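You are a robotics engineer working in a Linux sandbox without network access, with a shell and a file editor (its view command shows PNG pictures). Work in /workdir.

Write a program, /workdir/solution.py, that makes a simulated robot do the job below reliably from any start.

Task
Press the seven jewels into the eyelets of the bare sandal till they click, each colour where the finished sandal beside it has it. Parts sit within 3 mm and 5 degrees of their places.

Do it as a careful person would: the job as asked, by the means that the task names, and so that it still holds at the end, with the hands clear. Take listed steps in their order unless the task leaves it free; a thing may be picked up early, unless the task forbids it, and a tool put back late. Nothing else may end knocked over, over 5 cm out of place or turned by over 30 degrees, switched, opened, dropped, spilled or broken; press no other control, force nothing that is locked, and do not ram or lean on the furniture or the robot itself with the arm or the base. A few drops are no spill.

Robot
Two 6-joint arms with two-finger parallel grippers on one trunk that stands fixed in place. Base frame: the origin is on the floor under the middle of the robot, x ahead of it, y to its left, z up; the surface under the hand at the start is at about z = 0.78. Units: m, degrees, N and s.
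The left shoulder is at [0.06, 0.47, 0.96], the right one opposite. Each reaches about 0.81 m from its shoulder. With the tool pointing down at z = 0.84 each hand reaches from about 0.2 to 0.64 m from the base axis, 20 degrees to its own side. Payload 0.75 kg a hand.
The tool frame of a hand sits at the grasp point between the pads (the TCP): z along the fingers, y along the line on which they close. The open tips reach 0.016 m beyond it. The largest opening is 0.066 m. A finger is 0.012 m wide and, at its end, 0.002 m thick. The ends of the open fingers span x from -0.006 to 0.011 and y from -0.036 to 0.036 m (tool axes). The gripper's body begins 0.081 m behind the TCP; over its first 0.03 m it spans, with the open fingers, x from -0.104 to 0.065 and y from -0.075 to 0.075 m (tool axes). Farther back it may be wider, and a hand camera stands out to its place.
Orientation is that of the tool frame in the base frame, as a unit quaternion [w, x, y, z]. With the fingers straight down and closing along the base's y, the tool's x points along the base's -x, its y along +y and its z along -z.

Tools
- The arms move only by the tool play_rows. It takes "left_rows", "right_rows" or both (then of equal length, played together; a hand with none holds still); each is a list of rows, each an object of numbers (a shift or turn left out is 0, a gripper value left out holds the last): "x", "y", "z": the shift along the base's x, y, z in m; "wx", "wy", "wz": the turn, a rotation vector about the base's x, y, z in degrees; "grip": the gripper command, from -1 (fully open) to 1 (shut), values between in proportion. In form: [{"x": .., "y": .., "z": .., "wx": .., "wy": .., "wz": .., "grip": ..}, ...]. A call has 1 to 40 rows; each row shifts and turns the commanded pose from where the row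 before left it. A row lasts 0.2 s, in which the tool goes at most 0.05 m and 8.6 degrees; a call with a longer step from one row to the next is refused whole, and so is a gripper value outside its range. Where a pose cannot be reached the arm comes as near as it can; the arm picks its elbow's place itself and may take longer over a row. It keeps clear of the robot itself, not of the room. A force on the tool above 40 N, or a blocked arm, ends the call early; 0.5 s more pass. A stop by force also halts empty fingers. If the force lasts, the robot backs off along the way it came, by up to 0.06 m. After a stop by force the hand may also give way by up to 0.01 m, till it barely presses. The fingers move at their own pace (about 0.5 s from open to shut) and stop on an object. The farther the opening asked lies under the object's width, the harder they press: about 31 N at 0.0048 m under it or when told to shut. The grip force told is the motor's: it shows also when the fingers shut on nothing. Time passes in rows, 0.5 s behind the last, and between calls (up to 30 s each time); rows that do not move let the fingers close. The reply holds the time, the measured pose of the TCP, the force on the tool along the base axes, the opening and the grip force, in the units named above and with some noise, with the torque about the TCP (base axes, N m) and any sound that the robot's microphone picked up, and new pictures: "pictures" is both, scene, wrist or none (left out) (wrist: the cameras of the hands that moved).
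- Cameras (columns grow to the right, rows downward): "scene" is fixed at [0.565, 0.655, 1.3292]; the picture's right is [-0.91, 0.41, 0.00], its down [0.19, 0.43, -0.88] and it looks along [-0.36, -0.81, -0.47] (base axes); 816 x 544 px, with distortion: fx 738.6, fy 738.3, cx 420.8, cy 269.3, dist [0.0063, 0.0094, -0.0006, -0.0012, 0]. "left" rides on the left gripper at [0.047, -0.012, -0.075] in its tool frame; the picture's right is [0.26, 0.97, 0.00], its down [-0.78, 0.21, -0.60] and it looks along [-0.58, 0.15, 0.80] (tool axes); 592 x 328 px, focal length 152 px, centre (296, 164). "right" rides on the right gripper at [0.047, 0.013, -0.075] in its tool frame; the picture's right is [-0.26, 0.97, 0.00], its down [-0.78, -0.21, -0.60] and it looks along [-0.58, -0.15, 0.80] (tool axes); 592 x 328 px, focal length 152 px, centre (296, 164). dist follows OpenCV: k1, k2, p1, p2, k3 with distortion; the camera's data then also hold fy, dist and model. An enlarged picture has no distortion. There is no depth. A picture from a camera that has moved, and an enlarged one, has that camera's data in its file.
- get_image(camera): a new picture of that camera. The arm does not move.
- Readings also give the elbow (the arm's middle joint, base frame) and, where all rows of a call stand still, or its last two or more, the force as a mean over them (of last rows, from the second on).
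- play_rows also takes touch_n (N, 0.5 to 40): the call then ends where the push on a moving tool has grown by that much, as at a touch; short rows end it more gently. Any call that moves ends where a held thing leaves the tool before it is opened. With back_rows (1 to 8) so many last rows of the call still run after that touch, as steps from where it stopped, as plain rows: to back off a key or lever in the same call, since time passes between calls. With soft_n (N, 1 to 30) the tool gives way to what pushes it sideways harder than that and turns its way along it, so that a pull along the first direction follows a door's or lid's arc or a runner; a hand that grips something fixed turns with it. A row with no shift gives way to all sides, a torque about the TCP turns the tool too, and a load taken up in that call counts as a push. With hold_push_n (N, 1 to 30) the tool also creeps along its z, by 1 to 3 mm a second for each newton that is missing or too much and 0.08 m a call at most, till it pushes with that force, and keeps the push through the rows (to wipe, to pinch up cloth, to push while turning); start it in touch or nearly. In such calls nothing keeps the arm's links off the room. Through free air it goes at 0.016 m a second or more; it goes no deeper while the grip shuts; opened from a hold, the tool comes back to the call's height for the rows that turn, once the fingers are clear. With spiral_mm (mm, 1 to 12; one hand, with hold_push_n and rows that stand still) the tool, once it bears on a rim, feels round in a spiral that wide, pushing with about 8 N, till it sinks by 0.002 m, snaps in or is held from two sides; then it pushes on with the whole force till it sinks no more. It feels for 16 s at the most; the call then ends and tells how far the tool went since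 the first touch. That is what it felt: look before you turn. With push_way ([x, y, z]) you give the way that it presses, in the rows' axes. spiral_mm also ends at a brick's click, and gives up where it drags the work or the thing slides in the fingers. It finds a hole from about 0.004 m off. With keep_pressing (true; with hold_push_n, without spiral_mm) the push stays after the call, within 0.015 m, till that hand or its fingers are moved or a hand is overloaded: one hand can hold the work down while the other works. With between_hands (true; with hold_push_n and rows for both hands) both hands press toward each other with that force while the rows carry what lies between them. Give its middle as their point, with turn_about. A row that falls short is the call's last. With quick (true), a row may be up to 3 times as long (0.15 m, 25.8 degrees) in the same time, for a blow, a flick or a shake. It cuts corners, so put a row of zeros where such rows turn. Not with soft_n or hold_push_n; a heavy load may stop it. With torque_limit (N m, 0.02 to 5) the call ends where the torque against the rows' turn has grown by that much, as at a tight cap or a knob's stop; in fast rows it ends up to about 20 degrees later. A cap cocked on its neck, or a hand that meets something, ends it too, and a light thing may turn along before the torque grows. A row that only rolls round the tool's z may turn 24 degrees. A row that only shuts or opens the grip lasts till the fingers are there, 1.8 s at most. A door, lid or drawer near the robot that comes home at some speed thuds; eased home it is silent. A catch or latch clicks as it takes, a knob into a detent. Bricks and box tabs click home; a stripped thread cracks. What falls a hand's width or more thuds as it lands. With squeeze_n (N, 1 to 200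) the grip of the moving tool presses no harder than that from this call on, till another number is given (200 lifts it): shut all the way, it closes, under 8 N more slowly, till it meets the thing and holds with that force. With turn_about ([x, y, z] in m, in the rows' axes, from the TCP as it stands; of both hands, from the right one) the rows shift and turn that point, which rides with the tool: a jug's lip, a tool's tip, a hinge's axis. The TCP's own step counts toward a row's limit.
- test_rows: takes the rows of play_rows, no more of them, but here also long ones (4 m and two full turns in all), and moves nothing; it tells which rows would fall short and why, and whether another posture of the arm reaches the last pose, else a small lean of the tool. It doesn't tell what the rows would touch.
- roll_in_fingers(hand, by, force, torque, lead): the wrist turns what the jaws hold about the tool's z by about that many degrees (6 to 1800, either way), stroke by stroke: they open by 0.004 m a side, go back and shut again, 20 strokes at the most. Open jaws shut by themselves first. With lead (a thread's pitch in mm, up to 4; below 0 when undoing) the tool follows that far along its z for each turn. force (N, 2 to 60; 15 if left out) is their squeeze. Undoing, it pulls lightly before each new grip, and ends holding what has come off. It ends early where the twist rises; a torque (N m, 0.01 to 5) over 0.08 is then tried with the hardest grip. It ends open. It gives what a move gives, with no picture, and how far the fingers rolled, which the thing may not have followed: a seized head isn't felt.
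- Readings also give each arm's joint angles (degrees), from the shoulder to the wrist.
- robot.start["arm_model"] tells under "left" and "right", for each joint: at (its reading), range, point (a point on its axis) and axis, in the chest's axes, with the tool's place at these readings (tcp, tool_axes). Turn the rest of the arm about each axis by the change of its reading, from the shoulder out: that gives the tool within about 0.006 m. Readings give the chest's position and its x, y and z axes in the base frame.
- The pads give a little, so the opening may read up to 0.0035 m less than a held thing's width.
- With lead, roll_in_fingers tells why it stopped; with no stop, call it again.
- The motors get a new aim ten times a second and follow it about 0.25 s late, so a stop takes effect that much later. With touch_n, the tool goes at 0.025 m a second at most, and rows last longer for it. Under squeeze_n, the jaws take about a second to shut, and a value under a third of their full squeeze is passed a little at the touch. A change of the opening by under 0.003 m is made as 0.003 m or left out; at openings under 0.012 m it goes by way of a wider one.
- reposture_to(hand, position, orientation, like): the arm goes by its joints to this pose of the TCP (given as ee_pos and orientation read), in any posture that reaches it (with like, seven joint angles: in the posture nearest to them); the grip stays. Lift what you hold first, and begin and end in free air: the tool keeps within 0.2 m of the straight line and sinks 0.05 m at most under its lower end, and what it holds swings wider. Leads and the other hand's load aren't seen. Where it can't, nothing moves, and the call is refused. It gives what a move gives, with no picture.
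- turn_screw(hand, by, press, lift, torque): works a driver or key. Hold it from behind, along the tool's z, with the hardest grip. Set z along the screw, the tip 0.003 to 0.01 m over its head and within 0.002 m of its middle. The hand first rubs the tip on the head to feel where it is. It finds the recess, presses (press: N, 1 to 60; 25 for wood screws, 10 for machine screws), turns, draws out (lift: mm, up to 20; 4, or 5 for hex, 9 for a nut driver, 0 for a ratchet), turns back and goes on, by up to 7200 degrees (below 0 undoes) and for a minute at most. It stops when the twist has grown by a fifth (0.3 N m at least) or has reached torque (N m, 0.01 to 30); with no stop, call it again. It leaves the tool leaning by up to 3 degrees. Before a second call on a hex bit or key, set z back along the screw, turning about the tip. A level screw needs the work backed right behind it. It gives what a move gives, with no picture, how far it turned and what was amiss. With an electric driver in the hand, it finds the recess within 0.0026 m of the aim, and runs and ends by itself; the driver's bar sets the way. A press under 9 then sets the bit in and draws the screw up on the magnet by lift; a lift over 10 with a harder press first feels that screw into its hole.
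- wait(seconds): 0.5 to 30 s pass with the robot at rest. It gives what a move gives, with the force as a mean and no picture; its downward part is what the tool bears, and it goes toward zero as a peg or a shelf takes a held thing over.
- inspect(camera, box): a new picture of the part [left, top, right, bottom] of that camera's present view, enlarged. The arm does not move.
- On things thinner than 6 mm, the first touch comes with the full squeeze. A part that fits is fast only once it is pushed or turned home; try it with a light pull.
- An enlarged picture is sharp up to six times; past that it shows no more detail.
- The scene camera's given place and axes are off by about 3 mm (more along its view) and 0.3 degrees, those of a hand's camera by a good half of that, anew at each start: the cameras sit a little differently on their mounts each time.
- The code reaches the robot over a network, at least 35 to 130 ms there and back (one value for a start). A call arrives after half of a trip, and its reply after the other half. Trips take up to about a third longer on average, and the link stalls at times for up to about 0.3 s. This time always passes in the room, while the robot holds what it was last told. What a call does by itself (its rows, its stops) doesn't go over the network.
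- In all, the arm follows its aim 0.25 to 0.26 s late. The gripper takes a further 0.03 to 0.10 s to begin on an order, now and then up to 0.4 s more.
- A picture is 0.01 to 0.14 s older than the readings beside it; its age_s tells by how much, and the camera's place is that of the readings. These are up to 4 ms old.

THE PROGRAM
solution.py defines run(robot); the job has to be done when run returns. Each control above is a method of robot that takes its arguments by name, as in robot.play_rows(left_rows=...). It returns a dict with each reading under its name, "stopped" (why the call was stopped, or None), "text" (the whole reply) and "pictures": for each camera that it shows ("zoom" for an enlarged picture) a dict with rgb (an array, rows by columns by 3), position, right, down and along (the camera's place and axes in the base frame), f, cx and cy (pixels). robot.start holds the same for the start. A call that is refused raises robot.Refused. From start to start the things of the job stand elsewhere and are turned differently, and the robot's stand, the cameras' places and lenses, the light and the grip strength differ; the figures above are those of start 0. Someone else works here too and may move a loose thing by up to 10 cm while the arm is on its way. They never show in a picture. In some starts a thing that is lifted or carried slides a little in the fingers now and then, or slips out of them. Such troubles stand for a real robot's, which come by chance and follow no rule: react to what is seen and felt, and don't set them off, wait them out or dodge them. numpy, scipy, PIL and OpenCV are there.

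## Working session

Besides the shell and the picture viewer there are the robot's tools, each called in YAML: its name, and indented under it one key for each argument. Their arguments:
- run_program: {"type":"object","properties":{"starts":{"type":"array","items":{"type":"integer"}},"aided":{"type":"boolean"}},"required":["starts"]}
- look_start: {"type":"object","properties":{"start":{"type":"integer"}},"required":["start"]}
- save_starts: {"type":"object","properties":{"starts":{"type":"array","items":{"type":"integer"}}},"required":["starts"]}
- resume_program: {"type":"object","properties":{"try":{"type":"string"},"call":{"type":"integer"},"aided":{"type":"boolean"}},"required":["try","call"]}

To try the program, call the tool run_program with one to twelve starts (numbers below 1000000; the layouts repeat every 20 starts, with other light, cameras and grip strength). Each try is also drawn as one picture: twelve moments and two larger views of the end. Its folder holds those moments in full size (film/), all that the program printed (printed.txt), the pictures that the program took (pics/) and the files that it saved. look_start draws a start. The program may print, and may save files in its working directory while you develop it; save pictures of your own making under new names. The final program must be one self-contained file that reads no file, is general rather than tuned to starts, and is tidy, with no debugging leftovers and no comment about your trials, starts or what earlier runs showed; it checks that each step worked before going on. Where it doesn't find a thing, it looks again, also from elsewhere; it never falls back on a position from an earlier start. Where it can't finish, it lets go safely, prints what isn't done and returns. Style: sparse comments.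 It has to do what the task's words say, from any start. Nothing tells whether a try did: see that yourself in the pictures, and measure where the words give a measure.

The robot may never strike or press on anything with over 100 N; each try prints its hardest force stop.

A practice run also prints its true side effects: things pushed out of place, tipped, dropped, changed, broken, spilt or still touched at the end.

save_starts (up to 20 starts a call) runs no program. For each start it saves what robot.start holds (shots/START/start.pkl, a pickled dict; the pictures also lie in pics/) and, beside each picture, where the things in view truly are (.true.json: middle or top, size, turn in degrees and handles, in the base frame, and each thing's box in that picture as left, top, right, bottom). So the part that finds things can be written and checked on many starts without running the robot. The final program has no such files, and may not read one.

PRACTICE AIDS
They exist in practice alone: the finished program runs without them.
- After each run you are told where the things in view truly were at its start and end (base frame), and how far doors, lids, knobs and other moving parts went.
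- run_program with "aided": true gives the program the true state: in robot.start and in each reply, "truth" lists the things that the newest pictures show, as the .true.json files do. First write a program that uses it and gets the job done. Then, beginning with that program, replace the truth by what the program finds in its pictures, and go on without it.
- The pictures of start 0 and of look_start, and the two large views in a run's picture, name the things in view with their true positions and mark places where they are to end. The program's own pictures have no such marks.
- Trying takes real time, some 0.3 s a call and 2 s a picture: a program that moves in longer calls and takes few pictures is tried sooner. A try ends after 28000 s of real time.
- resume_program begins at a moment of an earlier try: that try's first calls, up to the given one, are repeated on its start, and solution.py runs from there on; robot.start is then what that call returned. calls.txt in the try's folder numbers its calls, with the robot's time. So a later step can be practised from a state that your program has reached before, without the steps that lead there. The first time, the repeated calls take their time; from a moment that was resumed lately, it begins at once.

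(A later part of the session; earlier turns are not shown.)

run_program:
  starts: [400,401,402,403,404,405,406,407,408,409,410,411]
  aided: false

```text
start 400: the program ran to its end; ended at 1056 s after 719 calls; force stops 0; side effects: none; picture: runs/035_start400/film.png
truly, at the start (base frame, m): red jewel middle [0.352, -0.156, 0.788], turned -116.0 degrees; white jewel middle [0.409, -0.002, 0.8], turned 77.0 degrees; white jewel middle [0.447, -0.125, 0.8], turned 158.0 degrees; green jewel middle [0.399, -0.143, 0.788], turned -50.0 degrees; green jewel middle [0.525, -0.057, 0.8], turned 44.0 degrees; blue jewel middle [0.303, -0.055, 0.787], turned -9.0 degrees; blue jewel middle [0.44, -0.043, 0.807], turned -90.0 degrees; bare sandal middle [0.378, 0.17, 0.822], turned 90.0 degrees; sandal board middle [0.44, 0.1, 0.792], turned -90.0 degrees; finished sandal middle [0.502, 0.17, 0.829], turned 90.0 degrees; middle bench drawer middle [0.456, 0.12, 0.662], slid to 0.0 (shut 0.0, open 0.33); olive duster middle [0.656, 0.234, 0.793], its own corners [[0.718, 0.296, 0.781], [0.599, 0.275, 0.782], [0.599, 0.204, 0.782], [0.72, 0.198, 0.782]], 36% lying open
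truly, at the end (base frame, m): red jewel middle [0.378, 0.218, 0.853], turned -103.0 degrees; white jewel middle [0.406, 0.219, 0.853], turned -93.0 degrees; white jewel middle [0.35, 0.218, 0.853], turned -73.0 degrees; green jewel middle [0.392, 0.249, 0.851], turned -74.0 degrees; green jewel middle [0.362, 0.249, 0.851], turned -150.0 degrees; blue jewel middle [0.363, 0.187, 0.856], turned 86.0 degrees; blue jewel middle [0.393, 0.187, 0.856], turned -8.0 degrees; bare sandal middle [0.378, 0.17, 0.822], turned 91.0 degrees; finished sandal middle [0.502, 0.17, 0.829], turned 90.0 degrees; sandal board middle [0.44, 0.1, 0.792], turned -90.0 degrees; right bench drawer middle [0.456, -0.387, 0.662], slid to 0.0 (shut 0.0, open 0.33); olive duster middle [0.656, 0.234, 0.793], its own corners [[0.718, 0.296, 0.781], [0.599, 0.275, 0.782], [0.599, 0.204, 0.782], [0.72, 0.198, 0.782]], 36% lying open; school shoe middle [0.671, 0.375, 0.815], turned 4.0 degrees; middle bench drawer middle [0.456, 0.12, 0.662], slid to 0.0 (shut 0.0, open 0.33); school shoe middle [0.669, 0.485, 0.815], turned 4.0 degrees
truly, parts that move: middle bench drawer slides from 0 (shut) to 330 (open) mm: 0 at the start, 0 to 0 on the way, 0 at the end; right bench drawer slides from 0 (shut) to 330 (open) mm: 0 at the start, 0 to 0 on the way, 0 at the end; left small cupboard door turns from 0 (shut) to 112 (open) degrees: 0 at the start, 0 to 0 on the way, 0 at the end; right small cupboard door turns from 0 (shut) to 112 (open) degrees: 0 at the start, 0 to 0 on the way, 0 at the end
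All seven jewels have clicked in and match the sample.

start 401: the program ran to its end; ended at 1307 s after 859 calls; force stops 0; side effects: none; picture: runs/035_start401/film.png
truly, at the start (base frame, m): red jewel middle [0.35, -0.187, 0.807], turned -90.0 degrees; white jewel middle [0.374, -0.085, 0.8], turned -126.0 degrees; white jewel middle [0.39, -0.187, 0.807], turned -90.0 degrees; green jewel middle [0.31, -0.187, 0.807], turned -90.0 degrees; green jewel middle [0.456, -0.088, 0.8], turned -71.0 degrees; blue jewel middle [0.28, -0.085, 0.8], turned 173.0 degrees; blue jewel middle [0.39, -0.143, 0.807], turned -90.0 degrees; bare sandal middle [0.328, 0.07, 0.822], turned 90.0 degrees; finished sandal middle [0.452, 0.07, 0.829], turned 90.0 degrees; sandal board middle [0.39, 0.0, 0.792], turned -90.0 degrees; olive duster middle [0.606, 0.134, 0.793], its own corners [[0.668, 0.196, 0.781], [0.549, 0.175, 0.782], [0.549, 0.104, 0.782], [0.67, 0.098, 0.782]], 36% lying open; middle bench drawer middle [0.406, 0.02, 0.662], slid to 0.0 (shut 0.0, open 0.33); school shoe middle [0.621, 0.275, 0.815], turned 4.0 degrees; tie of the olive duster middle [0.705, 0.13, 0.782]
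truly, at the end (base frame, m): red jewel middle [0.328, 0.118, 0.853], turned 40.0 degrees; white jewel middle [0.3, 0.118, 0.853], turned -140.0 degrees; white jewel middle [0.356, 0.118, 0.853], turned -23.0 degrees; green jewel middle [0.343, 0.149, 0.851], turned 3.0 degrees; green jewel middle [0.313, 0.149, 0.851], turned -137.0 degrees; blue jewel middle [0.313, 0.087, 0.856], turned -110.0 degrees; blue jewel middle [0.343, 0.087, 0.856], turned 4.0 degrees; bare sandal middle [0.328, 0.07, 0.822], turned 90.0 degrees; finished sandal middle [0.452, 0.07, 0.829], turned 90.0 degrees; school shoe middle [0.621, 0.275, 0.815], turned 4.0 degrees; school shoe middle [0.619, 0.385, 0.815], turned 4.0 degrees; sandal board middle [0.39, 0.0, 0.792], turned -90.0 degrees; olive duster middle [0.606, 0.134, 0.793], its own corners [[0.668, 0.196, 0.781], [0.549, 0.175, 0.782], [0.549, 0.104, 0.782], [0.67, 0.098, 0.782]], 36% lying open; left bench drawer middle [0.406, 0.527, 0.662], slid to 0.0 (shut 0.0, open 0.33); flat sandal middle [0.624, 0.537, 0.807], turned -12.0 degrees
truly, parts that move: middle bench drawer slides from 0 (shut) to 330 (open) mm: 0 at the start, 0 to 0 on the way, 0 at the end; left bench drawer slides from 0 (shut) to 330 (open) mm: 0 at the start, 0 to 0 on the way, 0 at the end; left small cupboard door turns from 0 (shut) to 112 (open) degrees: 0 at the start, 0 to 0 on the way, 0 at the end; right small cupboard door turns from 0 (shut) to 112 (open) degrees: 0 at the start, 0 to 0 on the way, 0 at the end; right bench drawer slides from 0 (shut) to 330 (open) mm: 0 at the start, 0 to 0 on the way, 0 at the end
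A step did not work: the fingers did not close on the jewel.
A step did not work: something is in the fingers' way.
A step did not work: the jewel is not where it was.
A step did not work: something is in the fingers' way.
All seven jewels have clicked in and match the sample.

start 402: the program ran to its end; ended at 1038 s after 703 calls; force stops 0; side effects: none; picture: runs/035_start402/film.png
truly, at the start (base frame, m): red jewel middle [0.45, -0.087, 0.807], turned -90.0 degrees; white jewel middle [0.376, -0.041, 0.8], turned -60.0 degrees; white jewel middle [0.539, -0.188, 0.788], turned -31.0 degrees; green jewel middle [0.434, -0.158, 0.788], turned 87.0 degrees; green jewel middle [0.587, -0.082, 0.8], turned 138.0 degrees; blue jewel middle [0.437, 0.013, 0.8], turned 141.0 degrees; blue jewel middle [0.535, 0.0, 0.8], turned 50.0 degrees; bare sandal middle [0.428, 0.17, 0.822], turned 90.0 degrees; sandal board middle [0.49, 0.1, 0.792], turned -90.0 degrees; finished sandal middle [0.552, 0.17, 0.829], turned 90.0 degrees; right bench drawer middle [0.506, -0.387, 0.662], slid to 0.0 (shut 0.0, open 0.33); middle bench drawer middle [0.506, 0.12, 0.662], slid to 0.0 (shut 0.0, open 0.33)
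truly, at the end (base frame, m): red jewel middle [0.427, 0.22, 0.853], turned -32.0 degrees; white jewel middle [0.399, 0.22, 0.853], turned -40.0 degrees; white jewel middle [0.455, 0.22, 0.853], turned 59.0 degrees; green jewel middle [0.412, 0.251, 0.851], turned -77.0 degrees; green jewel middle [0.442, 0.251, 0.851], turned -6.0 degrees; blue jewel middle [0.412, 0.189, 0.856], turned -68.0 degrees; blue jewel middle [0.442, 0.189, 0.856], turned -100.0 degrees; bare sandal middle [0.427, 0.172, 0.822], turned 91.0 degrees; finished sandal middle [0.552, 0.169, 0.829], turned 90.0 degrees; sandal board middle [0.489, 0.099, 0.792], turned -90.0 degrees; right bench drawer middle [0.506, -0.387, 0.662], slid to 0.0 (shut 0.0, open 0.33); middle bench drawer middle [0.506, 0.12, 0.662], slid to 0.0 (shut 0.0, open 0.33); olive duster middle [0.706, 0.234, 0.793], its own corners [[0.768, 0.296, 0.781], [0.649, 0.275, 0.782], [0.649, 0.205, 0.782], [0.77, 0.199, 0.782]], 36% lying open; school shoe middle [0.721, 0.375, 0.815], turned 4.0 degrees
truly, parts that move: right bench drawer slides from 0 (shut) to 330 (open) mm: 0 at the start, 0 to 0 on the way, 0 at the end; middle bench drawer slides from 0 (shut) to 330 (open) mm: 0 at the start, 0 to 0 on the way, 0 at the end; left small cupboard door turns from 0 (shut) to 112 (open) degrees: 0 at the start, 0 to 0 on the way, 0 at the end; right small cupboard door turns from 0 (shut) to 112 (open) degrees: 0 at the start, 0 to 0 on the way, 0 at the end
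All seven jewels have clicked in and match the sample.

start 403: the program ran to its end; ended at 1172 s after 809 calls; force stops 0; side effects: none; picture: runs/035_start403/film.png
truly, at the start (base frame, m): red jewel middle [0.306, -0.288, 0.788], turned -114.0 degrees; white jewel middle [0.29, -0.14, 0.8], turned -38.0 degrees; white jewel middle [0.414, -0.356, 0.788], turned -92.0 degrees; green jewel middle [0.31, -0.237, 0.807], turned -90.0 degrees; green jewel middle [0.385, -0.318, 0.788], turned 101.0 degrees; blue jewel middle [0.357, -0.154, 0.8], turned -71.0 degrees; blue jewel middle [0.39, -0.193, 0.807], turned -90.0 degrees; bare sandal middle [0.328, 0.02, 0.822], turned 90.0 degrees; sandal board middle [0.39, -0.05, 0.792], turned -90.0 degrees; finished sandal middle [0.452, 0.02, 0.829], turned 90.0 degrees; middle bench drawer middle [0.406, -0.03, 0.662], slid to 0.0 (shut 0.0, open 0.33); olive duster middle [0.606, 0.084, 0.793], its own corners [[0.668, 0.146, 0.781], [0.549, 0.125, 0.782], [0.549, 0.054, 0.782], [0.67, 0.048, 0.782]], 36% lying open; right bench drawer middle [0.406, -0.537, 0.662], slid to 0.0 (shut 0.0, open 0.33)
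truly, at the end (base frame, m): red jewel middle [0.324, 0.074, 0.853], turned -101.0 degrees; white jewel middle [0.296, 0.074, 0.853], turned -136.0 degrees; white jewel middle [0.352, 0.074, 0.853], turned 77.0 degrees; green jewel middle [0.339, 0.105, 0.851], turned -14.0 degrees; green jewel middle [0.309, 0.105, 0.851], turned -82.0 degrees; blue jewel middle [0.309, 0.043, 0.856], turned -169.0 degrees; blue jewel middle [0.339, 0.043, 0.856], turned -25.0 degrees; bare sandal middle [0.324, 0.026, 0.822], turned 89.0 degrees; sandal board middle [0.39, -0.05, 0.792], turned -90.0 degrees; school shoe middle [0.619, 0.335, 0.815], turned 4.0 degrees; finished sandal middle [0.452, 0.02, 0.829], turned 90.0 degrees; school shoe middle [0.621, 0.225, 0.815], turned 4.0 degrees; left bench drawer middle [0.406, 0.477, 0.662], slid to 0.0 (shut 0.0, open 0.33); flat sandal middle [0.624, 0.487, 0.807], turned -12.0 degrees; olive duster middle [0.606, 0.084, 0.793], its own corners [[0.668, 0.146, 0.781], [0.549, 0.125, 0.782], [0.549, 0.054, 0.782], [0.67, 0.048, 0.782]], 36% lying open; middle bench drawer middle [0.406, -0.03, 0.662], slid to 0.0 (shut 0.0, open 0.33)
truly, parts that move: middle bench drawer slides from 0 (shut) to 330 (open) mm: 0 at the start, 0 to 0 on the way, 0 at the end; right bench drawer slides from 0 (shut) to 330 (open) mm: 0 at the start, 0 to 0 on the way, 0 at the end; left bench drawer slides from 0 (shut) to 330 (open) mm: 0 at the start, 0 to 0 on the way, 0 at the end; left small cupboard door turns from 0 (shut) to 112 (open) degrees: 0 at the start, 0 to 0 on the way, 0 at the end; right small cupboard door turns from 0 (shut) to 112 (open) degrees: 0 at the start, 0 to 0 on the way, 0 at the end
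A step did not work: something is in the fingers' way.
A step did not work: something is in the fingers' way.
All seven jewels have clicked in and match the sample.

start 404: the program ran to its end; ended at 1156 s after 763 calls; force stops 1, the hardest at 40 N; side effects: none; picture: runs/035_start404/film.png
truly, at the start (base frame, m): red jewel middle [0.415, -0.157, 0.788], turned -40.0 degrees; white jewel middle [0.358, 0.008, 0.8], turned 75.0 degrees; white jewel middle [0.455, -0.126, 0.802], turned -86.0 degrees; green jewel middle [0.366, -0.141, 0.788], turned 2.0 degrees; green jewel middle [0.502, 0.0, 0.8], turned 73.0 degrees; blue jewel middle [0.4, -0.043, 0.807], turned -90.0 degrees; blue jewel middle [0.404, 0.003, 0.8], turned 67.0 degrees; bare sandal middle [0.378, 0.17, 0.822], turned 90.0 degrees; sandal board middle [0.44, 0.1, 0.792], turned -90.0 degrees; finished sandal middle [0.502, 0.17, 0.829], turned 90.0 degrees; middle bench drawer middle [0.456, 0.12, 0.662], slid to 0.0 (shut 0.0, open 0.33); olive duster middle [0.656, 0.234, 0.793], its own corners [[0.718, 0.296, 0.781], [0.599, 0.275, 0.782], [0.599, 0.205, 0.782], [0.72, 0.199, 0.782]], 36% lying open
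truly, at the end (base frame, m): red jewel middle [0.377, 0.22, 0.853], turned -80.0 degrees; white jewel middle [0.405, 0.221, 0.853], turned -97.0 degrees; white jewel middle [0.349, 0.219, 0.853], turned -149.0 degrees; green jewel middle [0.391, 0.252, 0.851], turned 102.0 degrees; green jewel middle [0.361, 0.251, 0.851], turned -53.0 degrees; blue jewel middle [0.363, 0.189, 0.856], turned -9.0 degrees; blue jewel middle [0.393, 0.19, 0.856], turned -104.0 degrees; bare sandal middle [0.379, 0.172, 0.822], turned 92.0 degrees; finished sandal middle [0.502, 0.17, 0.829], turned 90.0 degrees; sandal board middle [0.44, 0.1, 0.792], turned -90.0 degrees; right bench drawer middle [0.456, -0.387, 0.662], slid to 0.0 (shut 0.0, open 0.33); olive duster middle [0.656, 0.234, 0.793], its own corners [[0.718, 0.296, 0.781], [0.599, 0.275, 0.782], [0.599, 0.205, 0.782], [0.72, 0.199, 0.782]], 36% lying open; school shoe middle [0.671, 0.375, 0.815], turned 4.0 degrees; middle bench drawer middle [0.456, 0.12, 0.662], slid to 0.0 (shut 0.0, open 0.33); school shoe middle [0.669, 0.485, 0.815], turned 4.0 degrees
truly, parts that move: middle bench drawer slides from 0 (shut) to 330 (open) mm: 0 at the start, 0 to 0 on the way, 0 at the end; right bench drawer slides from 0 (shut) to 330 (open) mm: 0 at the start, 0 to 0 on the way, 0 at the end; left small cupboard door turns from 0 (shut) to 112 (open) degrees: 0 at the start, 0 to 0 on the way, 0 at the end; right small cupboard door turns from 0 (shut) to 112 (open) degrees: 0 at the start, 0 to 0 on the way, 0 at the end
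A step did not work: the right arm was stopped (stopped in row 5 (right hand): the held thing left the tool; the commanded pose is now the measured one).
A step did not work: the right arm was stopped (stopped in row 27 (right hand): the force on the tool passed its limit at 40 N (the readings are from after the stop); the commanded pose is now the measured one).
All seven jewels have clicked in and match the sample.

start 405: the program ran to its end; ended at 1074 s after 729 calls; force stops 0; side effects: none; picture: runs/035_start405/film.png
truly, at the start (base frame, m): red jewel middle [0.35, -0.137, 0.807], turned -90.0 degrees; white jewel middle [0.34, -0.044, 0.8], turned 75.0 degrees; white jewel middle [0.433, -0.194, 0.788], turned -175.0 degrees; green jewel middle [0.276, -0.112, 0.8], turned 133.0 degrees; green jewel middle [0.477, -0.08, 0.8], turned -83.0 degrees; blue jewel middle [0.415, -0.036, 0.8], turned 136.0 degrees; blue jewel middle [0.39, -0.093, 0.807], turned -90.0 degrees; bare sandal middle [0.328, 0.12, 0.822], turned 90.0 degrees; sandal board middle [0.39, 0.05, 0.792], turned -90.0 degrees; finished sandal middle [0.452, 0.12, 0.829], turned 90.0 degrees; olive duster middle [0.606, 0.184, 0.793], its own corners [[0.668, 0.246, 0.781], [0.549, 0.225, 0.782], [0.549, 0.154, 0.782], [0.67, 0.148, 0.782]], 36% lying open; school shoe middle [0.621, 0.325, 0.815], turned 4.0 degrees; tie of the olive duster middle [0.705, 0.18, 0.782]; left small cupboard door middle [0.774, -0.091, 1.002], turned to 0.0 degrees (shut 0.0, open 112.0)
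truly, at the end (base frame, m): red jewel middle [0.329, 0.168, 0.853], turned -14.0 degrees; white jewel middle [0.357, 0.168, 0.853], turned -40.0 degrees; white jewel middle [0.301, 0.168, 0.853], turned -75.0 degrees; green jewel middle [0.344, 0.199, 0.851], turned -38.0 degrees; green jewel middle [0.314, 0.199, 0.851], turned -126.0 degrees; blue jewel middle [0.314, 0.137, 0.856], turned -40.0 degrees; blue jewel middle [0.344, 0.137, 0.856], turned -12.0 degrees; bare sandal middle [0.329, 0.12, 0.822], turned 90.0 degrees; finished sandal middle [0.452, 0.12, 0.829], turned 90.0 degrees; school shoe middle [0.621, 0.325, 0.815], turned 4.0 degrees; school shoe middle [0.619, 0.435, 0.815], turned 4.0 degrees; sandal board middle [0.39, 0.05, 0.792], turned -90.0 degrees; olive duster middle [0.606, 0.184, 0.793], its own corners [[0.668, 0.246, 0.781], [0.549, 0.225, 0.782], [0.549, 0.154, 0.782], [0.67, 0.148, 0.782]], 36% lying open; right small cupboard door middle [0.774, -0.369, 1.002], turned to 0.0 degrees (shut 0.0, open 112.0); flat sandal middle [0.624, 0.587, 0.807], turned -12.0 degrees
truly, parts that move: left small cupboard door turns from 0 (shut) to 112 (open) degrees: 0 at the start, 0 to 0 on the way, 0 at the end; right small cupboard door turns from 0 (shut) to 112 (open) degrees: 0 at the start, 0 to 0 on the way, 0 at the end; middle bench drawer slides from 0 (shut) to 330 (open) mm: 0 at the start, 0 to 0 on the way, 0 at the end
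A step did not work: something is in the fingers' way.
All seven jewels have clicked in and match the sample.

start 406: the program ran to its end; ended at 989 s after 678 calls; force stops 0; side effects: none; picture: runs/035_start406/film.png
truly, at the start (base frame, m): red jewel middle [0.4, -0.137, 0.807], turned -90.0 degrees; white jewel middle [0.325, -0.081, 0.8], turned 88.0 degrees; white jewel middle [0.453, -0.211, 0.788], turned 177.0 degrees; green jewel middle [0.389, -0.195, 0.79], turned -114.0 degrees; green jewel middle [0.518, -0.165, 0.802], turned 109.0 degrees; blue jewel middle [0.416, -0.043, 0.8], turned 1.0 degrees; blue jewel middle [0.45, -0.041, 0.8], turned 163.0 degrees; bare sandal middle [0.378, 0.12, 0.822], turned 90.0 degrees; sandal board middle [0.44, 0.05, 0.792], turned -90.0 degrees; finished sandal middle [0.502, 0.12, 0.829], turned 90.0 degrees; middle bench drawer middle [0.456, 0.07, 0.662], slid to 0.0 (shut 0.0, open 0.33); olive duster middle [0.656, 0.184, 0.793], its own corners [[0.718, 0.246, 0.781], [0.599, 0.225, 0.782], [0.599, 0.155, 0.782], [0.72, 0.149, 0.782]], 36% lying open
truly, at the end (base frame, m): red jewel middle [0.378, 0.169, 0.853], turned -15.0 degrees; white jewel middle [0.406, 0.169, 0.853], turned -76.0 degrees; white jewel middle [0.35, 0.168, 0.853], turned 99.0 degrees; green jewel middle [0.363, 0.2, 0.851], turned -38.0 degrees; green jewel middle [0.393, 0.2, 0.851], turned 72.0 degrees; blue jewel middle [0.364, 0.138, 0.856], turned -98.0 degrees; blue jewel middle [0.394, 0.138, 0.856], turned -97.0 degrees; bare sandal middle [0.379, 0.121, 0.822], turned 91.0 degrees; finished sandal middle [0.502, 0.12, 0.829], turned 90.0 degrees; right bench drawer middle [0.456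, -0.437, 0.662], slid to 0.0 (shut 0.0, open 0.33); sandal board middle [0.44, 0.05, 0.792], turned -90.0 degrees; school shoe middle [0.671, 0.325, 0.815], turned 4.0 degrees; school shoe middle [0.669, 0.435, 0.815], turned 4.0 degrees; olive duster middle [0.656, 0.184, 0.793], its own corners [[0.718, 0.246, 0.781], [0.599, 0.225, 0.782], [0.599, 0.155, 0.782], [0.72, 0.149, 0.782]], 36% lying open; left bench drawer middle [0.456, 0.577, 0.662], slid to 0.0 (shut 0.0, open 0.33); middle bench drawer middle [0.456, 0.07, 0.662], slid to 0.0 (shut 0.0, open 0.33)
truly, parts that move: middle bench drawer slides from 0 (shut) to 330 (open) mm: 0 at the start, 0 to 0 on the way, 0 at the end; left bench drawer slides from 0 (shut) to 330 (open) mm: 0 at the start, 0 to 0 on the way, 0 at the end; right bench drawer slides from 0 (shut) to 330 (open) mm: 0 at the start, 0 to 0 on the way, 0 at the end; left small cupboard door turns from 0 (shut) to 112 (open) degrees: 0 at the start, 0 to 0 on the way, 0 at the end; right small cupboard door turns from 0 (shut) to 112 (open) degrees: 0 at the start, 0 to 0 on the way, 0 at the end
All seven jewels have clicked in and match the sample.

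start 407: the program ran to its end; ended at 972 s after 664 calls; force stops 0; side effects: none; picture: runs/035_start407/film.png
truly, at the start (base frame, m): red jewel middle [0.333, -0.075, 0.8], turned 139.0 degrees; white jewel middle [0.285, 0.042, 0.8], turned 98.0 degrees; white jewel middle [0.376, -0.067, 0.8], turned 94.0 degrees; green jewel middle [0.281, -0.07, 0.8], turned 150.0 degrees; green jewel middle [0.452, -0.096, 0.788], turned -83.0 degrees; blue jewel middle [0.358, 0.071, 0.8], turned -38.0 degrees; blue jewel middle [0.4, 0.059, 0.8], turned 41.0 degrees; bare sandal middle [0.328, 0.22, 0.822], turned 90.0 degrees; finished sandal middle [0.452, 0.22, 0.829], turned 90.0 degrees; sandal board middle [0.39, 0.15, 0.792], turned -90.0 degrees; olive duster middle [0.606, 0.284, 0.793], its own corners [[0.668, 0.346, 0.781], [0.549, 0.325, 0.782], [0.549, 0.255, 0.782], [0.67, 0.249, 0.782]], 36% lying open; school shoe middle [0.621, 0.425, 0.815], turned 4.0 degrees; tie of the olive duster middle [0.705, 0.28, 0.782]
truly, at the end (base frame, m): red jewel middle [0.327, 0.271, 0.853], turned -49.0 degrees; white jewel middle [0.299, 0.27, 0.853], turned -42.0 degrees; white jewel middle [0.355, 0.272, 0.853], turned -80.0 degrees; green jewel middle [0.311, 0.301, 0.851], turned -103.0 degrees; green jewel middle [0.341, 0.302, 0.851], turned -76.0 degrees; blue jewel middle [0.343, 0.24, 0.856], turned -99.0 degrees; blue jewel middle [0.313, 0.239, 0.856], turned -42.0 degrees; bare sandal middle [0.329, 0.223, 0.822], turned 92.0 degrees; finished sandal middle [0.452, 0.22, 0.829], turned 90.0 degrees; sandal board middle [0.39, 0.15, 0.792], turned -90.0 degrees; olive duster middle [0.606, 0.284, 0.793], its own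 corners [[0.668, 0.346, 0.781], [0.549, 0.325, 0.782], [0.549, 0.255, 0.782], [0.67, 0.249, 0.782]], 36% lying open; school shoe middle [0.621, 0.425, 0.815], turned 4.0 degrees; school shoe middle [0.619, 0.535, 0.815], turned 4.0 degrees; tie of the olive duster middle [0.705, 0.28, 0.782]
truly, parts that move: left small cupboard door turns from 0 (shut) to 112 (open) degrees: 0 at the start, 0 to 0 on the way, 0 at the end; right small cupboard door turns from 0 (shut) to 112 (open) degrees: 0 at the start, 0 to 0 on the way, 0 at the end; right bench drawer slides from 0 (shut) to 330 (open) mm: 0 at the start, 0 to 0 on the way, 0 at the end; middle bench drawer slides from 0 (shut) to 330 (open) mm: 0 at the start, 0 to 0 on the way, 0 at the end
All seven jewels have clicked in and match the sample.

start 408: the program ran to its end; ended at 1145 s after 789 calls; force stops 0; side effects: none; picture: runs/035_start408/film.png
truly, at the start (base frame, m): red jewel middle [0.355, -0.292, 0.788], turned 177.0 degrees; white jewel middle [0.332, -0.146, 0.802], turned 111.0 degrees; white jewel middle [0.395, -0.296, 0.788], turned 80.0 degrees; green jewel middle [0.325, -0.297, 0.788], turned 51.0 degrees; green jewel middle [0.427, -0.275, 0.8], turned 117.0 degrees; blue jewel middle [0.361, -0.133, 0.8], turned -2.0 degrees; blue jewel middle [0.409, -0.155, 0.8], turned 36.0 degrees; bare sandal middle [0.328, 0.02, 0.822], turned 90.0 degrees; sandal board middle [0.39, -0.05, 0.792], turned -90.0 degrees; finished sandal middle [0.452, 0.02, 0.829], turned 90.0 degrees; middle bench drawer middle [0.406, -0.03, 0.662], slid to 0.0 (shut 0.0, open 0.33); right small cupboard door middle [0.774, -0.469, 1.002], turned to 0.0 degrees (shut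 0.0, open 112.0); olive duster middle [0.606, 0.084, 0.793], its own corners [[0.668, 0.146, 0.781], [0.549, 0.125, 0.782], [0.549, 0.054, 0.782], [0.67, 0.048, 0.782]], 36% lying open; left small cupboard door middle [0.774, -0.191, 1.002], turned to 0.0 degrees (shut 0.0, open 112.0)
truly, at the end (base frame, m): red jewel middle [0.326, 0.072, 0.853], turned 113.0 degrees; white jewel middle [0.354, 0.072, 0.853], turned 80.0 degrees; white jewel middle [0.298, 0.072, 0.853], turned -63.0 degrees; green jewel middle [0.311, 0.103, 0.851], turned 168.0 degrees; green jewel middle [0.341, 0.103, 0.851], turned -66.0 degrees; blue jewel middle [0.311, 0.041, 0.856], turned 137.0 degrees; blue jewel middle [0.341, 0.041, 0.856], turned -63.0 degrees; bare sandal middle [0.326, 0.024, 0.822], turned 90.0 degrees; sandal board middle [0.39, -0.05, 0.792], turned -90.0 degrees; school shoe middle [0.619, 0.335, 0.815], turned 4.0 degrees; finished sandal middle [0.452, 0.02, 0.829], turned 90.0 degrees; school shoe middle [0.621, 0.225, 0.815], turned 4.0 degrees; left bench drawer middle [0.406, 0.477, 0.662], slid to 0.0 (shut 0.0, open 0.33); flat sandal middle [0.624, 0.487, 0.807], turned -12.0 degrees; olive duster middle [0.606, 0.084, 0.793], its own corners [[0.668, 0.146, 0.781], [0.549, 0.125, 0.782], [0.549, 0.054, 0.782], [0.67, 0.048, 0.782]], 36% lying open; middle bench drawer middle [0.406, -0.03, 0.662], slid to 0.0 (shut 0.0, open 0.33)
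truly, parts that move: middle bench drawer slides from 0 (shut) to 330 (open) mm: 0 at the start, 0 to 0 on the way, 0 at the end; right small cupboard door turns from 0 (shut) to 112 (open) degrees: 0 at the start, 0 to 0 on the way, 0 at the end; left small cupboard door turns from 0 (shut) to 112 (open) degrees: 0 at the start, 0 to 0 on the way, 0 at the end; left bench drawer slides from 0 (shut) to 330 (open) mm: 0 at the start, 0 to 0 on the way, 0 at the end; right bench drawer slides from 0 (shut) to 330 (open) mm: 0 at the start, 0 to 0 on the way, 0 at the end
A step did not work: the jewel is not where it was.
A step did not work: something is in the fingers' way.
A step did not work: the hand came down beside the eyelet.
All seven jewels have clicked in and match the sample.

start 409: the program ran to its end; ended at 947 s after 675 calls; force stops 0; side effects: none; picture: runs/035_start409/film.png
truly, at the start (base frame, m): red jewel middle [0.327, -0.321, 0.788], turned 65.0 degrees; white jewel middle [0.367, -0.149, 0.8], turned 145.0 degrees; white jewel middle [0.44, -0.3, 0.788], turned -178.0 degrees; green jewel middle [0.371, -0.299, 0.788], turned -107.0 degrees; green jewel middle [0.489, -0.26, 0.8], turned 178.0 degrees; blue jewel middle [0.35, -0.237, 0.807], turned -23.0 degrees; blue jewel middle [0.39, -0.193, 0.807], turned -90.0 degrees; bare sandal middle [0.328, 0.02, 0.822], turned 90.0 degrees; sandal board middle [0.39, -0.05, 0.792], turned -90.0 degrees; finished sandal middle [0.452, 0.02, 0.829], turned 90.0 degrees; middle bench drawer middle [0.406, -0.03, 0.662], slid to 0.0 (shut 0.0, open 0.33); olive duster middle [0.606, 0.084, 0.793], its own corners [[0.668, 0.146, 0.781], [0.549, 0.125, 0.782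], [0.549, 0.055, 0.782], [0.67, 0.049, 0.782]], 36% lying open; right bench drawer middle [0.406, -0.537, 0.662], slid to 0.0 (shut 0.0, open 0.33)
truly, at the end (base frame, m): red jewel middle [0.327, 0.069, 0.853], turned -106.0 degrees; white jewel middle [0.299, 0.068, 0.853], turned -45.0 degrees; white jewel middle [0.355, 0.069, 0.853], turned -167.0 degrees; green jewel middle [0.312, 0.1, 0.851], turned -11.0 degrees; green jewel middle [0.342, 0.1, 0.851], turned -45.0 degrees; blue jewel middle [0.342, 0.038, 0.856], turned 45.0 degrees; blue jewel middle [0.312, 0.038, 0.856], turned 11.0 degrees; bare sandal middle [0.328, 0.021, 0.822], turned 91.0 degrees; sandal board middle [0.39, -0.05, 0.792], turned -90.0 degrees; school shoe middle [0.619, 0.335, 0.815], turned 4.0 degrees; finished sandal middle [0.452, 0.02, 0.829], turned 90.0 degrees; left bench drawer middle [0.406, 0.477, 0.662], slid to 0.0 (shut 0.0, open 0.33); school shoe middle [0.621, 0.225, 0.815], turned 4.0 degrees; flat sandal middle [0.624, 0.487, 0.807], turned -12.0 degrees; olive duster middle [0.606, 0.084, 0.793], its own corners [[0.668, 0.146, 0.781], [0.549, 0.125, 0.782], [0.549, 0.055, 0.782], [0.67, 0.049, 0.782]], 36% lying open
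truly, parts that move: middle bench drawer slides from 0 (shut) to 330 (open) mm: 0 at the start, 0 to 0 on the way, 0 at the end; right bench drawer slides from 0 (shut) to 330 (open) mm: 0 at the start, 0 to 0 on the way, 0 at the end; left bench drawer slides from 0 (shut) to 330 (open) mm: 0 at the start, 0 to 0 on the way, 0 at the end; left small cupboard door turns from 0 (shut) to 112 (open) degrees: 0 at the start, 0 to 0 on the way, 0 at the end; right small cupboard door turns from 0 (shut) to 112 (open) degrees: 0 at the start, 0 to 0 on the way, 0 at the end
A step did not work: the jewel is not where it was.
All seven jewels have clicked in and match the sample.

start 410: the program ran to its end; ended at 1754 s after 1076 calls; force stops 0; side effects: none; picture: runs/035_start410/film.png
truly, at the start (base frame, m): red jewel middle [0.418, -0.215, 0.788], turned 48.0 degrees; white jewel middle [0.366, -0.062, 0.802], turned 109.0 degrees; white jewel middle [0.457, -0.167, 0.8], turned 103.0 degrees; green jewel middle [0.36, -0.137, 0.807], turned -90.0 degrees; green jewel middle [0.579, -0.093, 0.79], turned -69.0 degrees; blue jewel middle [0.425, -0.063, 0.8], turned 92.0 degrees; blue jewel middle [0.461, -0.059, 0.8], turned 86.0 degrees; bare sandal middle [0.378, 0.12, 0.822], turned 90.0 degrees; sandal board middle [0.44, 0.05, 0.792], turned -90.0 degrees; finished sandal middle [0.502, 0.12, 0.829], turned 90.0 degrees
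truly, at the end (base frame, m): red jewel middle [0.376, 0.167, 0.853], turned -103.0 degrees; white jewel middle [0.404, 0.165, 0.853], turned -109.0 degrees; white jewel middle [0.348, 0.169, 0.853], turned -103.0 degrees; green jewel middle [0.363, 0.199, 0.851], turned 17.0 degrees; green jewel middle [0.654, -0.075, 0.788], turned -74.0 degrees; blue jewel middle [0.359, 0.137, 0.856], turned -74.0 degrees; blue jewel middle [0.389, 0.135, 0.856], turned 7.0 degrees; bare sandal middle [0.373, 0.119, 0.822], turned 86.0 degrees; finished sandal middle [0.502, 0.12, 0.829], turned 90.0 degrees; right bench drawer middle [0.456, -0.437, 0.662], slid to 0.0 (shut 0.0, open 0.33); sandal board middle [0.44, 0.05, 0.792], turned -90.0 degrees; school shoe middle [0.671, 0.325, 0.815], turned 4.0 degrees; school shoe middle [0.669, 0.435, 0.815], turned 4.0 degrees; olive duster middle [0.656, 0.184, 0.793], its own corners [[0.718, 0.246, 0.781], [0.599, 0.225, 0.782], [0.599, 0.154, 0.782], [0.72, 0.148, 0.782]], 36% lying open; left bench drawer middle [0.456, 0.577, 0.662], slid to 0.0 (shut 0.0, open 0.33); middle bench drawer middle [0.456, 0.07, 0.662], slid to 0.0 (shut 0.0, open 0.33)
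truly, parts that move: left bench drawer slides from 0 (shut) to 330 (open) mm: 0 at the start, 0 to 0 on the way, 0 at the end; middle bench drawer slides from 0 (shut) to 330 (open) mm: 0 at the start, 0 to 0 on the way, 0 at the end; right bench drawer slides from 0 (shut) to 330 (open) mm: 0 at the start, 0 to 0 on the way, 0 at the end; left small cupboard door turns from 0 (shut) to 112 (open) degrees: 0 at the start, 0 to 0 on the way, 0 at the end; right small cupboard door turns from 0 (shut) to 112 (open) degrees: 0 at the start, 0 to 0 on the way, 0 at the end
A step did not work: the fingers did not close on the jewel.
A step did not work: something is in the fingers' way.
A step did not work: the jewel is not where it was.
A step did not work: the jewel is out of reach.
A step did not work: the jewel is out of reach.
A step did not work: the jewel is out of reach.
A step did not work: the jewel is out of reach.
A step did not work: the jewel is out of reach.
A step did not work: the jewel is out of reach.
A step did not work: no loose jewel lies there.
A step did not work: no more jewels are to be found.
A step did not work: the jewel is out of reach.
A step did not work: the jewel is out of reach.
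A step did not work: the jewel is out of reach.
A step did not work: no more jewels are to be found.
Not done: no jewel of the right colour has clicked into these eyelets: toe right; no more jewels are to be found.

start 411: the program ran to its end; ended at 1082 s after 708 calls; force stops 0; side effects: none; picture: runs/035_start411/film.png
truly, at the start (base frame, m): red jewel middle [0.373, -0.121, 0.788], turned -42.0 degrees; white jewel middle [0.322, 0.013, 0.802], turned 168.0 degrees; white jewel middle [0.42, -0.18, 0.788], turned 91.0 degrees; green jewel middle [0.339, -0.102, 0.788], turned 143.0 degrees; green jewel middle [0.56, -0.096, 0.788], turned -47.0 degrees; blue jewel middle [0.4, 0.007, 0.807], turned -90.0 degrees; blue jewel middle [0.452, 0.039, 0.8], turned 142.0 degrees; bare sandal middle [0.378, 0.22, 0.822], turned 90.0 degrees; sandal board middle [0.44, 0.15, 0.792], turned -90.0 degrees; finished sandal middle [0.502, 0.22, 0.829], turned 90.0 degrees; middle bench drawer middle [0.456, 0.17, 0.662], slid to 0.0 (shut 0.0, open 0.33); right bench drawer middle [0.456, -0.337, 0.662], slid to 0.0 (shut 0.0, open 0.33); olive duster middle [0.656, 0.284, 0.793], its own corners [[0.718, 0.346, 0.781], [0.599, 0.325, 0.782], [0.599, 0.255, 0.782], [0.72, 0.249, 0.782]], 36% lying open
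truly, at the end (base frame, m): red jewel middle [0.378, 0.27, 0.853], turned -99.0 degrees; white jewel middle [0.35, 0.269, 0.853], turned -81.0 degrees; white jewel middle [0.406, 0.27, 0.853], turned 171.0 degrees; green jewel middle [0.363, 0.301, 0.851], turned -135.0 degrees; green jewel middle [0.393, 0.301, 0.851], turned 166.0 degrees; blue jewel middle [0.363, 0.239, 0.856], turned 19.0 degrees; blue jewel middle [0.393, 0.239, 0.856], turned -104.0 degrees; bare sandal middle [0.378, 0.222, 0.822], turned 90.0 degrees; finished sandal middle [0.502, 0.22, 0.829], turned 90.0 degrees; sandal board middle [0.44, 0.15, 0.792], turned -90.0 degrees; right bench drawer middle [0.456, -0.337, 0.662], slid to 0.0 (shut 0.0, open 0.33); olive duster middle [0.656, 0.284, 0.793], its own corners [[0.718, 0.346, 0.781], [0.599, 0.325, 0.782], [0.599, 0.255, 0.782], [0.72, 0.249, 0.782]], 36% lying open; middle bench drawer middle [0.456, 0.17, 0.662], slid to 0.0 (shut 0.0, open 0.33); school shoe middle [0.671, 0.425, 0.815], turned 4.0 degrees; school shoe middle [0.669, 0.535, 0.815], turned 4.0 degrees
truly, parts that move: middle bench drawer slides from 0 (shut) to 330 (open) mm: 0 at the start, 0 to 0 on the way, 0 at the end; right bench drawer slides from 0 (shut) to 330 (open) mm: 0 at the start, 0 to 0 on the way, 0 at the end; left small cupboard door turns from 0 (shut) to 112 (open) degrees: 0 at the start, 0 to 0 on the way, 0 at the end; left bench drawer slides from 0 (shut) to 330 (open) mm: 0 at the start, 0 to 0 on the way, 0 at the end; right small cupboard door turns from 0 (shut) to 112 (open) degrees: 0 at the start, 0 to 0 on the way, 0 at the end
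All seven jewels have clicked in and match the sample.
```

View /workdir/runs/035_start410/film.png

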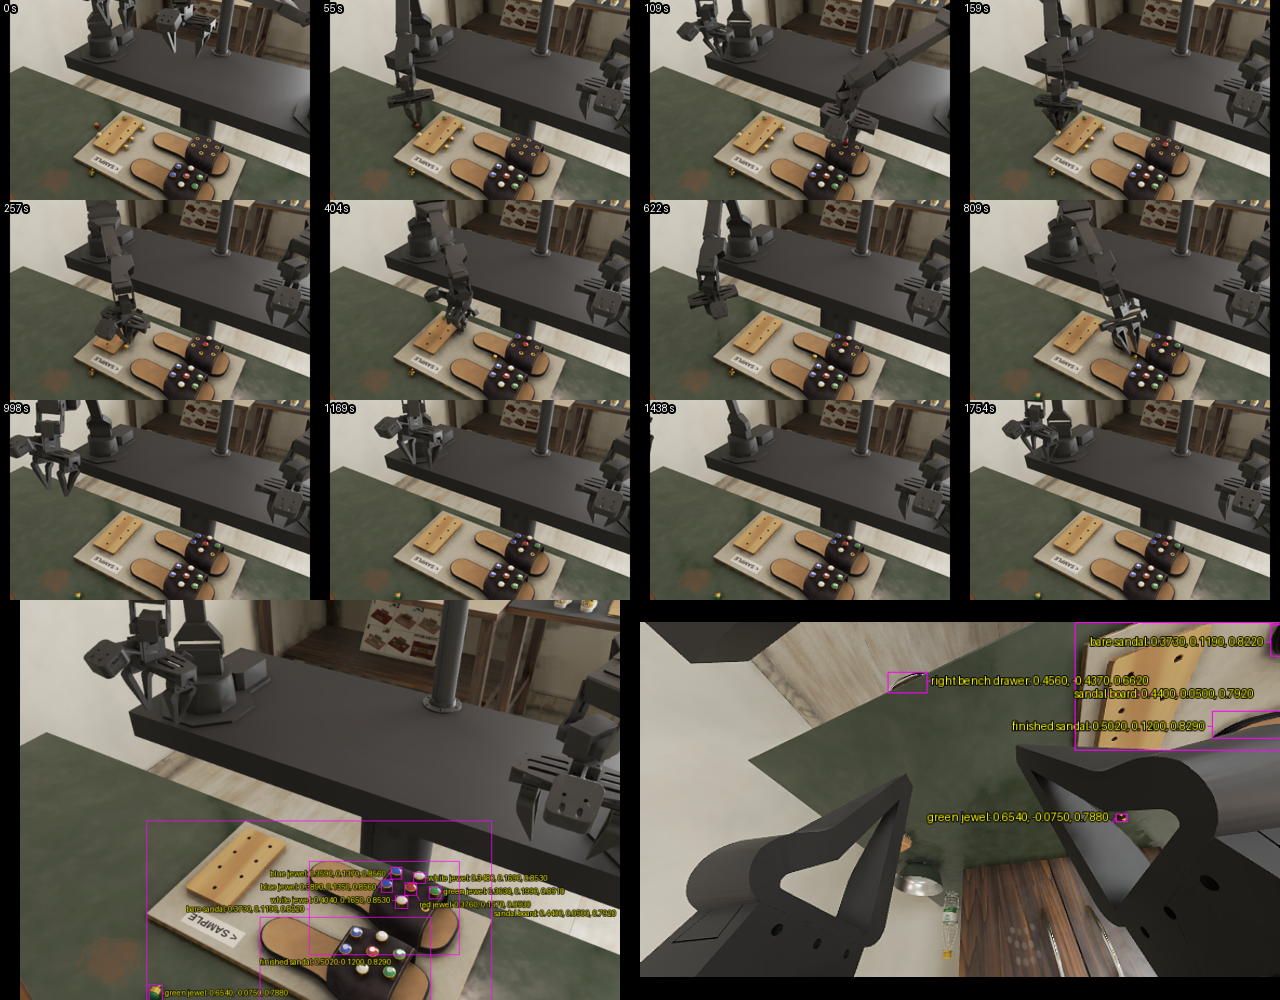

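```bash
cd /workdir && ls runs/035_start410 runs/035_start410/pics | head -30; ls runs/035_start410/pics | wc -l; head -c 1500 runs/035_start410/calls.txt; cat x/dbg.py; cat ctx.py
```

```text
runs/035_start410:
calls.txt
film
film.png
pics
printed.txt
solution.py

runs/035_start410/pics:
000_left.json
000_left.png
000_right.json
000_right.png
000_scene.json
000_scene.png
003_zoom.json
003_zoom.png
007_zoom.json
007_zoom.png
010_zoom.json
010_zoom.png
011_zoom.json
011_zoom.png
012_zoom.json
012_zoom.png
014_zoom.json
014_zoom.png
015_zoom.json
015_zoom.png
016_zoom.json
734
1 1.0 s play_rows
2 4.4 s play_rows
3 4.5 s inspect
4 5.6 s play_rows
5 8.2 s play_rows
6 8.3 s inspect
7 11.5 s play_rows
8 11.6 s inspect
9 12.1 s inspect
10 12.3 s inspect
11 14.2 s play_rows
12 14.3 s inspect
13 14.8 s inspect
14 15.0 s inspect
15 17.8 s play_rows
16 18.8 s play_rows
17 22.1 s play_rows
18 22.1 s inspect
19 28.8 s play_rows
20 31.4 s play_rows
21 31.5 s inspect
22 32.0 s inspect
23 37.0 s play_rows
24 38.4 s play_rows
25 40.4 s play_rows
26 40.5 s inspect
27 42.6 s play_rows
28 42.7 s inspect
29 44.5 s play_rows
30 44.6 s inspect
31 47.2 s play_rows
32 47.3 s inspect
33 49.3 s play_rows
34 49.4 s inspect
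35 51.0 s play_rows
36 52.7 s play_rows
37 52.7 s inspect
38 54.5 s play_rows
39 55.9 s play_rows
40 57.7 s play_rows
41 59.4 s play_rows
42 59.4 s inspect
43 61.7 s play_rows
44 65.1 s play_rows
45 65.2 s inspect
46 66.4 s play_rows
47 69.6 s play_rows
48 69.7 s inspect
49 71.2 s play_rows
50 73.3 s play_rows
51 73.4 s inspect
52 76.0 s play_rows
53 76.1 s inspect
54 78.0 s play_rows
55 78.1 s inspect
56 80.0 s play_rows
57 80.1 s inspect
58 82.5 s play_rows
59 82.7 s inspect
60 84.9 s play_rows
61 85.0 s inspect
62 87.6 s play_rows
63 89.0 s play_rows
64 90.2 s play_rows
65 92.2 s play_rows
66 97.0 s play_rows
67 97.1 s inspect
68 100.4 s play_rows
69 100.5 s inspect
70 100.8 s inspect
71 103.2 s play_rows
72 103.2 s inspect
73 105.3 s play_rows
74 105.4 s inspect
75 107.1 s play_rows
76 107.2 s inspect
77 108.9 s play_rows
78 109.0 s inspect
79 110.9 simport time,traceback,pickle,sys
_LOGF=[]
ROB=[None]
def P(*a):
    r=ROB[0]; _LOGF.append('%4d %6.1f '%(r.n,r.t)+' '.join(str(x) for x in a))
def wrap(obj,name,after=None,before=None):
    f=getattr(obj,name) if not isinstance(obj,dict) else obj[name]
    def g(*a,**k):
        if before: before(*a,**k)
        try: r=f(*a,**k)
        except Failed as e:
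            if name in('step',): P('FAILED',e)
            raise
        if after: after(r,*a,**k)
        return r
    if isinstance(obj,dict): obj[name]=g
    else: setattr(obj,name,g)
def mm(v): return np.round(np.asarray(v)*1e3,1)
G=globals(); SURVEY=[False]; KEEP=[]
def keep(kind,view,**k):
    KEEP.append(dict(kind=kind,n=_N[0],jpg=cv2.imencode('.jpg',np.asarray(view.raw,np.uint8),[1,96])[1],f=view.f,c=view.c,R=view.pose.R,p=view.pose.p,hidden=cv2.imencode('.png',view.hidden)[1],**k))
def _fj(J,view,place,within,axis=None,cone=180):
    if view.depth(place)>0.23:
        if J: P('    spot',mm(place),round(J.score,2),'tilt %.0f'%angle(J.pose.z,UP))
        return
    if J is None: P('  n%d no jewel'%_N[0]); note(view,[],'none'); return
    loc=view.tool.inv()*J.pose
    P('  n%d jewel s%.2f fit%.2f'%(_N[0],J.score,J.fit),'at',mm(J.pose.p),'tilt %.0f'%angle(J.pose.z,UP),'local',mm(loc.p),loc.z,'tone',None if J.tone is None else np.round(J.tone))
    keep('jewel',view,place=place,within=within,axis=axis,cone=cone,JR=J.pose.R,Jp=J.pose.p,score=J.score)
    note(view,[(jewel_outline,J.pose)],'s%.2f'%J.score)
wrap(G,'find_jewel',_fj)
def _fs(r,view,guess,filled,within,lean):
    P('  n%d strap s%.2f'%(_N[0],r[1]),mm(r[0].p),np.degrees(turn_of(r[0].R)),''.join('x' if f else 'o' for f in filled))
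    keep('strap',view,gR=guess.R,gp=guess.p,filled=list(filled),within=within,lean=lean,SR=r[0].R,Sp=r[0].p,score=r[1])
    note(view,[(lambda e:joined(strap_parts(filled,e)),r[0])],'strap %.2f'%r[1])
wrap(G,'fit_strap',_fs)
wrap(G,'fit_parts',lambda r,view,parts,guess,*a:P('  calib',round(r[1],2),mm((guess.inv()*r[0]).p)) if parts.func is finger_parts else None)
def _js(r,view,place,*a): P('  n%d survey'%_N[0],mm(place)); keep('survey',view,place=place); note(view,[(lambda e:circle(0,.012,20),Pose(np.eye(3),p)) for p in r],'survey')
wrap(G,'jewel_spots',_js)
def _sg(r,view,place,*a): P('  n%d guesses'%_N[0],mm(place),[(mm(g.p),round(toe_ahead(view,g),2)) for g in r]); keep('wide',view,place=place); note(view,[(lambda e:joined(strap_parts(NONE_SET,e)),g) for g in r],'wide')
wrap(G,'strap_guesses',_sg)
wrap(G,'bare_eyelets',lambda r,*a:P('  bare',''.join('o' if b else 'x' for b in r)))
def _fb(r,view,guess,*a):
    P('  n%d board s%.2f'%(_N[0],r[1]),mm(r[0].p),np.degrees(turn_of(r[0].R))); note(view,[(lambda e:BOARD_LINES,r[0])],'board %.2f'%r[1])
wrap(G,'fit_board',_fb)
wrap(G,'cup_gap',lambda r,l:P('  gap %.1f'%(r*1e3)) if sys._getframe(2).f_code.co_name=='snug_up' else None)
wrap(G,'support',lambda r,*a,**k:P('  support %.2f'%r) if k else None)
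def _pg(r,hand,jewel,parts,blocks,*a):
    if sys._getframe(3).f_code.co_name=='pick' and len(r)>1: P('  plan cost %.0f tight %.0f'%(r[0],tightness(r[1],r[2],hand.mount.p,blocks,3.5)),'walls',[(round(float(b.beside(jewel.p))*1e3),round((b.pose.p[2]-jewel.p[2])*1e3)) for b in blocks if b.beside(jewel.p)<.03])
wrap(G,'plan_grasp',_pg)
_V0=View.__init__
def _vi(s,rgb,*a):
    _V0(s,rgb,*a); s.raw=rgb
View.__init__=_vi
_J0=Jewel.__init__
def _ji(s,*a,**k):
    _J0(s,*a,**k)
    if sys._getframe(1).f_code.co_name=='review': P('   seat fit %.2f tilt %.0f'%(s.fit,angle(s.pose.z,a[1].z)),mm(a[1].inv()(s.pose.p)))
Jewel.__init__=_ji
wrap(Job,'review',lambda r,s:P('  filled',''.join('C' if c else 'x' if f else 'o' for f,c in zip(s.filled,s.clicked))))
wrap(G,'stone_tones',lambda r,*a:P('  tones',np.round(r).astype(int).tolist()))
wrap(G,'plan_laying',lambda r,h,*a:P('  spot',mm(a[0])) or P('  laying cost %.0f'%r[0],*(['tooltilt %.0f jeweltilt %.0f'%(angle(r[1].z,-UP),angle((r[1]*h.held).z,UP))] if len(r)>1 else [])))
for n in('step','study_sandals','fetch','pick','lay','hand_over','set_jewel','press_with_tips','seek_strap','back_off','review','pull_out','finish'):
    if hasattr(Job,n): wrap(Job,n,before=(lambda n:lambda *a:P(n.upper(),*[x.side for x in a if isinstance(x,Hand)]) if n!='step' else None)(n))
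wrap(Job,'eyelets_like',lambda r,s,t:P('  eyelet',[int(k) for k in r],np.array([norm(chroma(t)-chroma(o)) for o in s.tones])))
wrap(Job,'close_in',lambda r,s,k,h,w:P('  offset h%.0f'%(h*1e3),mm(s.offset(k)),'F',s.left.force,'held',s.left.held and mm(s.left.held.p)))
wrap(Hand,'approach',before=lambda h,j,g,R:P(' take',h.side,g.part,int(round(np.degrees(np.arctan2(g.local.z[0],-g.local.z[2])))),'skew %.0f'%np.degrees(np.arcsin(g.local.z[1])),'open %.0f'%(g.opening*1e3),'tilt %.0f'%angle(R[:,2],-UP),'want',mm(g.local.p),'q',np.round(np.degrees(h.chain.posture(g.tool(j,R)))) if h.chain.posture(g.tool(j,R)) is not None else None))
wrap(Grasp,'misfit',lambda r,*a:P('  misfit %.2f'%r,'blocked'*bool(a[2])))
wrap(Arm,'play',lambda r,h,poses,grip=None,rest=0,**o:P('  ',h.side,'grip',grip,o,'w %.1f'%(h.width*1e3),'F',h.force,mm(h.pose.p)) if grip==1 or sys._getframe(2).f_code.co_name=='press' else None)
_mv=Arm.move
def _move(h,goal,*a,**k):
    q0,l0,sl,p0=h.q.copy(),h.lead.copy(),h.slack(),h.pose
    pl=h.play; got=[]
    h.play=lambda poses,**o:(got.append(poses),pl(poses,**o))[1]
    try: _mv(h,goal,*a,**k)
    finally: del h.play
    KEEP.append(dict(kind='move',side=h.side,by=sys._getframe(2).f_code.co_name,q0=q0,l0=l0,slack=sl,q=h.q.copy(),aim=h.chain.inverse(got[0][-1],h.q)[0],goal=h.chain.inverse(goal,h.q)[0],miss=h.pose.to(goal),way=p0.to(goal),F=h.force,R=h.pose.R))
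Arm.move=_move
wrap(Hand,'plumb',lambda r,h,*a:P('  lean',h.side,np.degrees(h.lean)))
wrap(Arm,'touch_down',lambda r,h,p:P('  touched',mm(h.pose.p-p.p),'F',h.force))
wrap(Arm,'move',lambda r,h,goal,*a,**k:P('  !! far off',h.side,mm(h.pose.to(goal)[:3]),'F',h.force) if norm(h.pose.to(goal)[:3])>0.012 else None)
class Spy:
    def __init__(s,robot): s._r=robot; s.n=0; s.t=0
    def __getattr__(s,name):
        f=getattr(s._r,name)
        if name in('start','Refused'): return f
        def g(**k):
            r=f(**k); s.n+=1; s.t=r.get('time',s.t)
            odd={a:b for a,b in r.items() if a=='heard' or 'reach' in a or (a=='stopped' and b)}
            if odd: P('  !!',name,odd)
            return r
        return g
def run(robot):
    robot=ROB[0]=Spy(robot); t=time.process_time(); job=Job(robot)
    try: job.work()
    except Exception: P(traceback.format_exc()); print(traceback.format_exc()[-600:])
    finally:
        open('log.txt','w').write('\n'.join(_LOGF)); pickle.dump(KEEP,open('keep.pkl','wb'))
        print('fails',sum('FAILED' in l for l in _LOGF),'clicked',sum(job.clicked),'filled',sum(job.filled),'cpu %.0f'%(time.process_time()-t))
import sys,re
# ctx.py RUN PATTERN [nth] [lines before] : log context
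L=[l for l in open(f'/workdir/runs/{sys.argv[1]}/log.txt').read().split('\n') if '    spot' not in l]
I=[i for i,l in enumerate(L) if re.search(sys.argv[2],l)]
nb=int(sys.argv[4]) if len(sys.argv)>4 else 8; na=int(sys.argv[5]) if len(sys.argv)>5 else 0
for n in (sys.argv[3].split(',') if len(sys.argv)>3 else ['0']):
    if int(n)>=len(I): continue
    i=I[int(n)]; print('--',sys.argv[1])
    for l in L[max(0,i-nb):i+1+na]: print(re.sub(r'\s+',' ',re.sub(r" tone .*|, 'push_way[^}]*| fit\d\.\d\d|jewel (?=s)",'',l[:4]+l[11:]))[:150])
```

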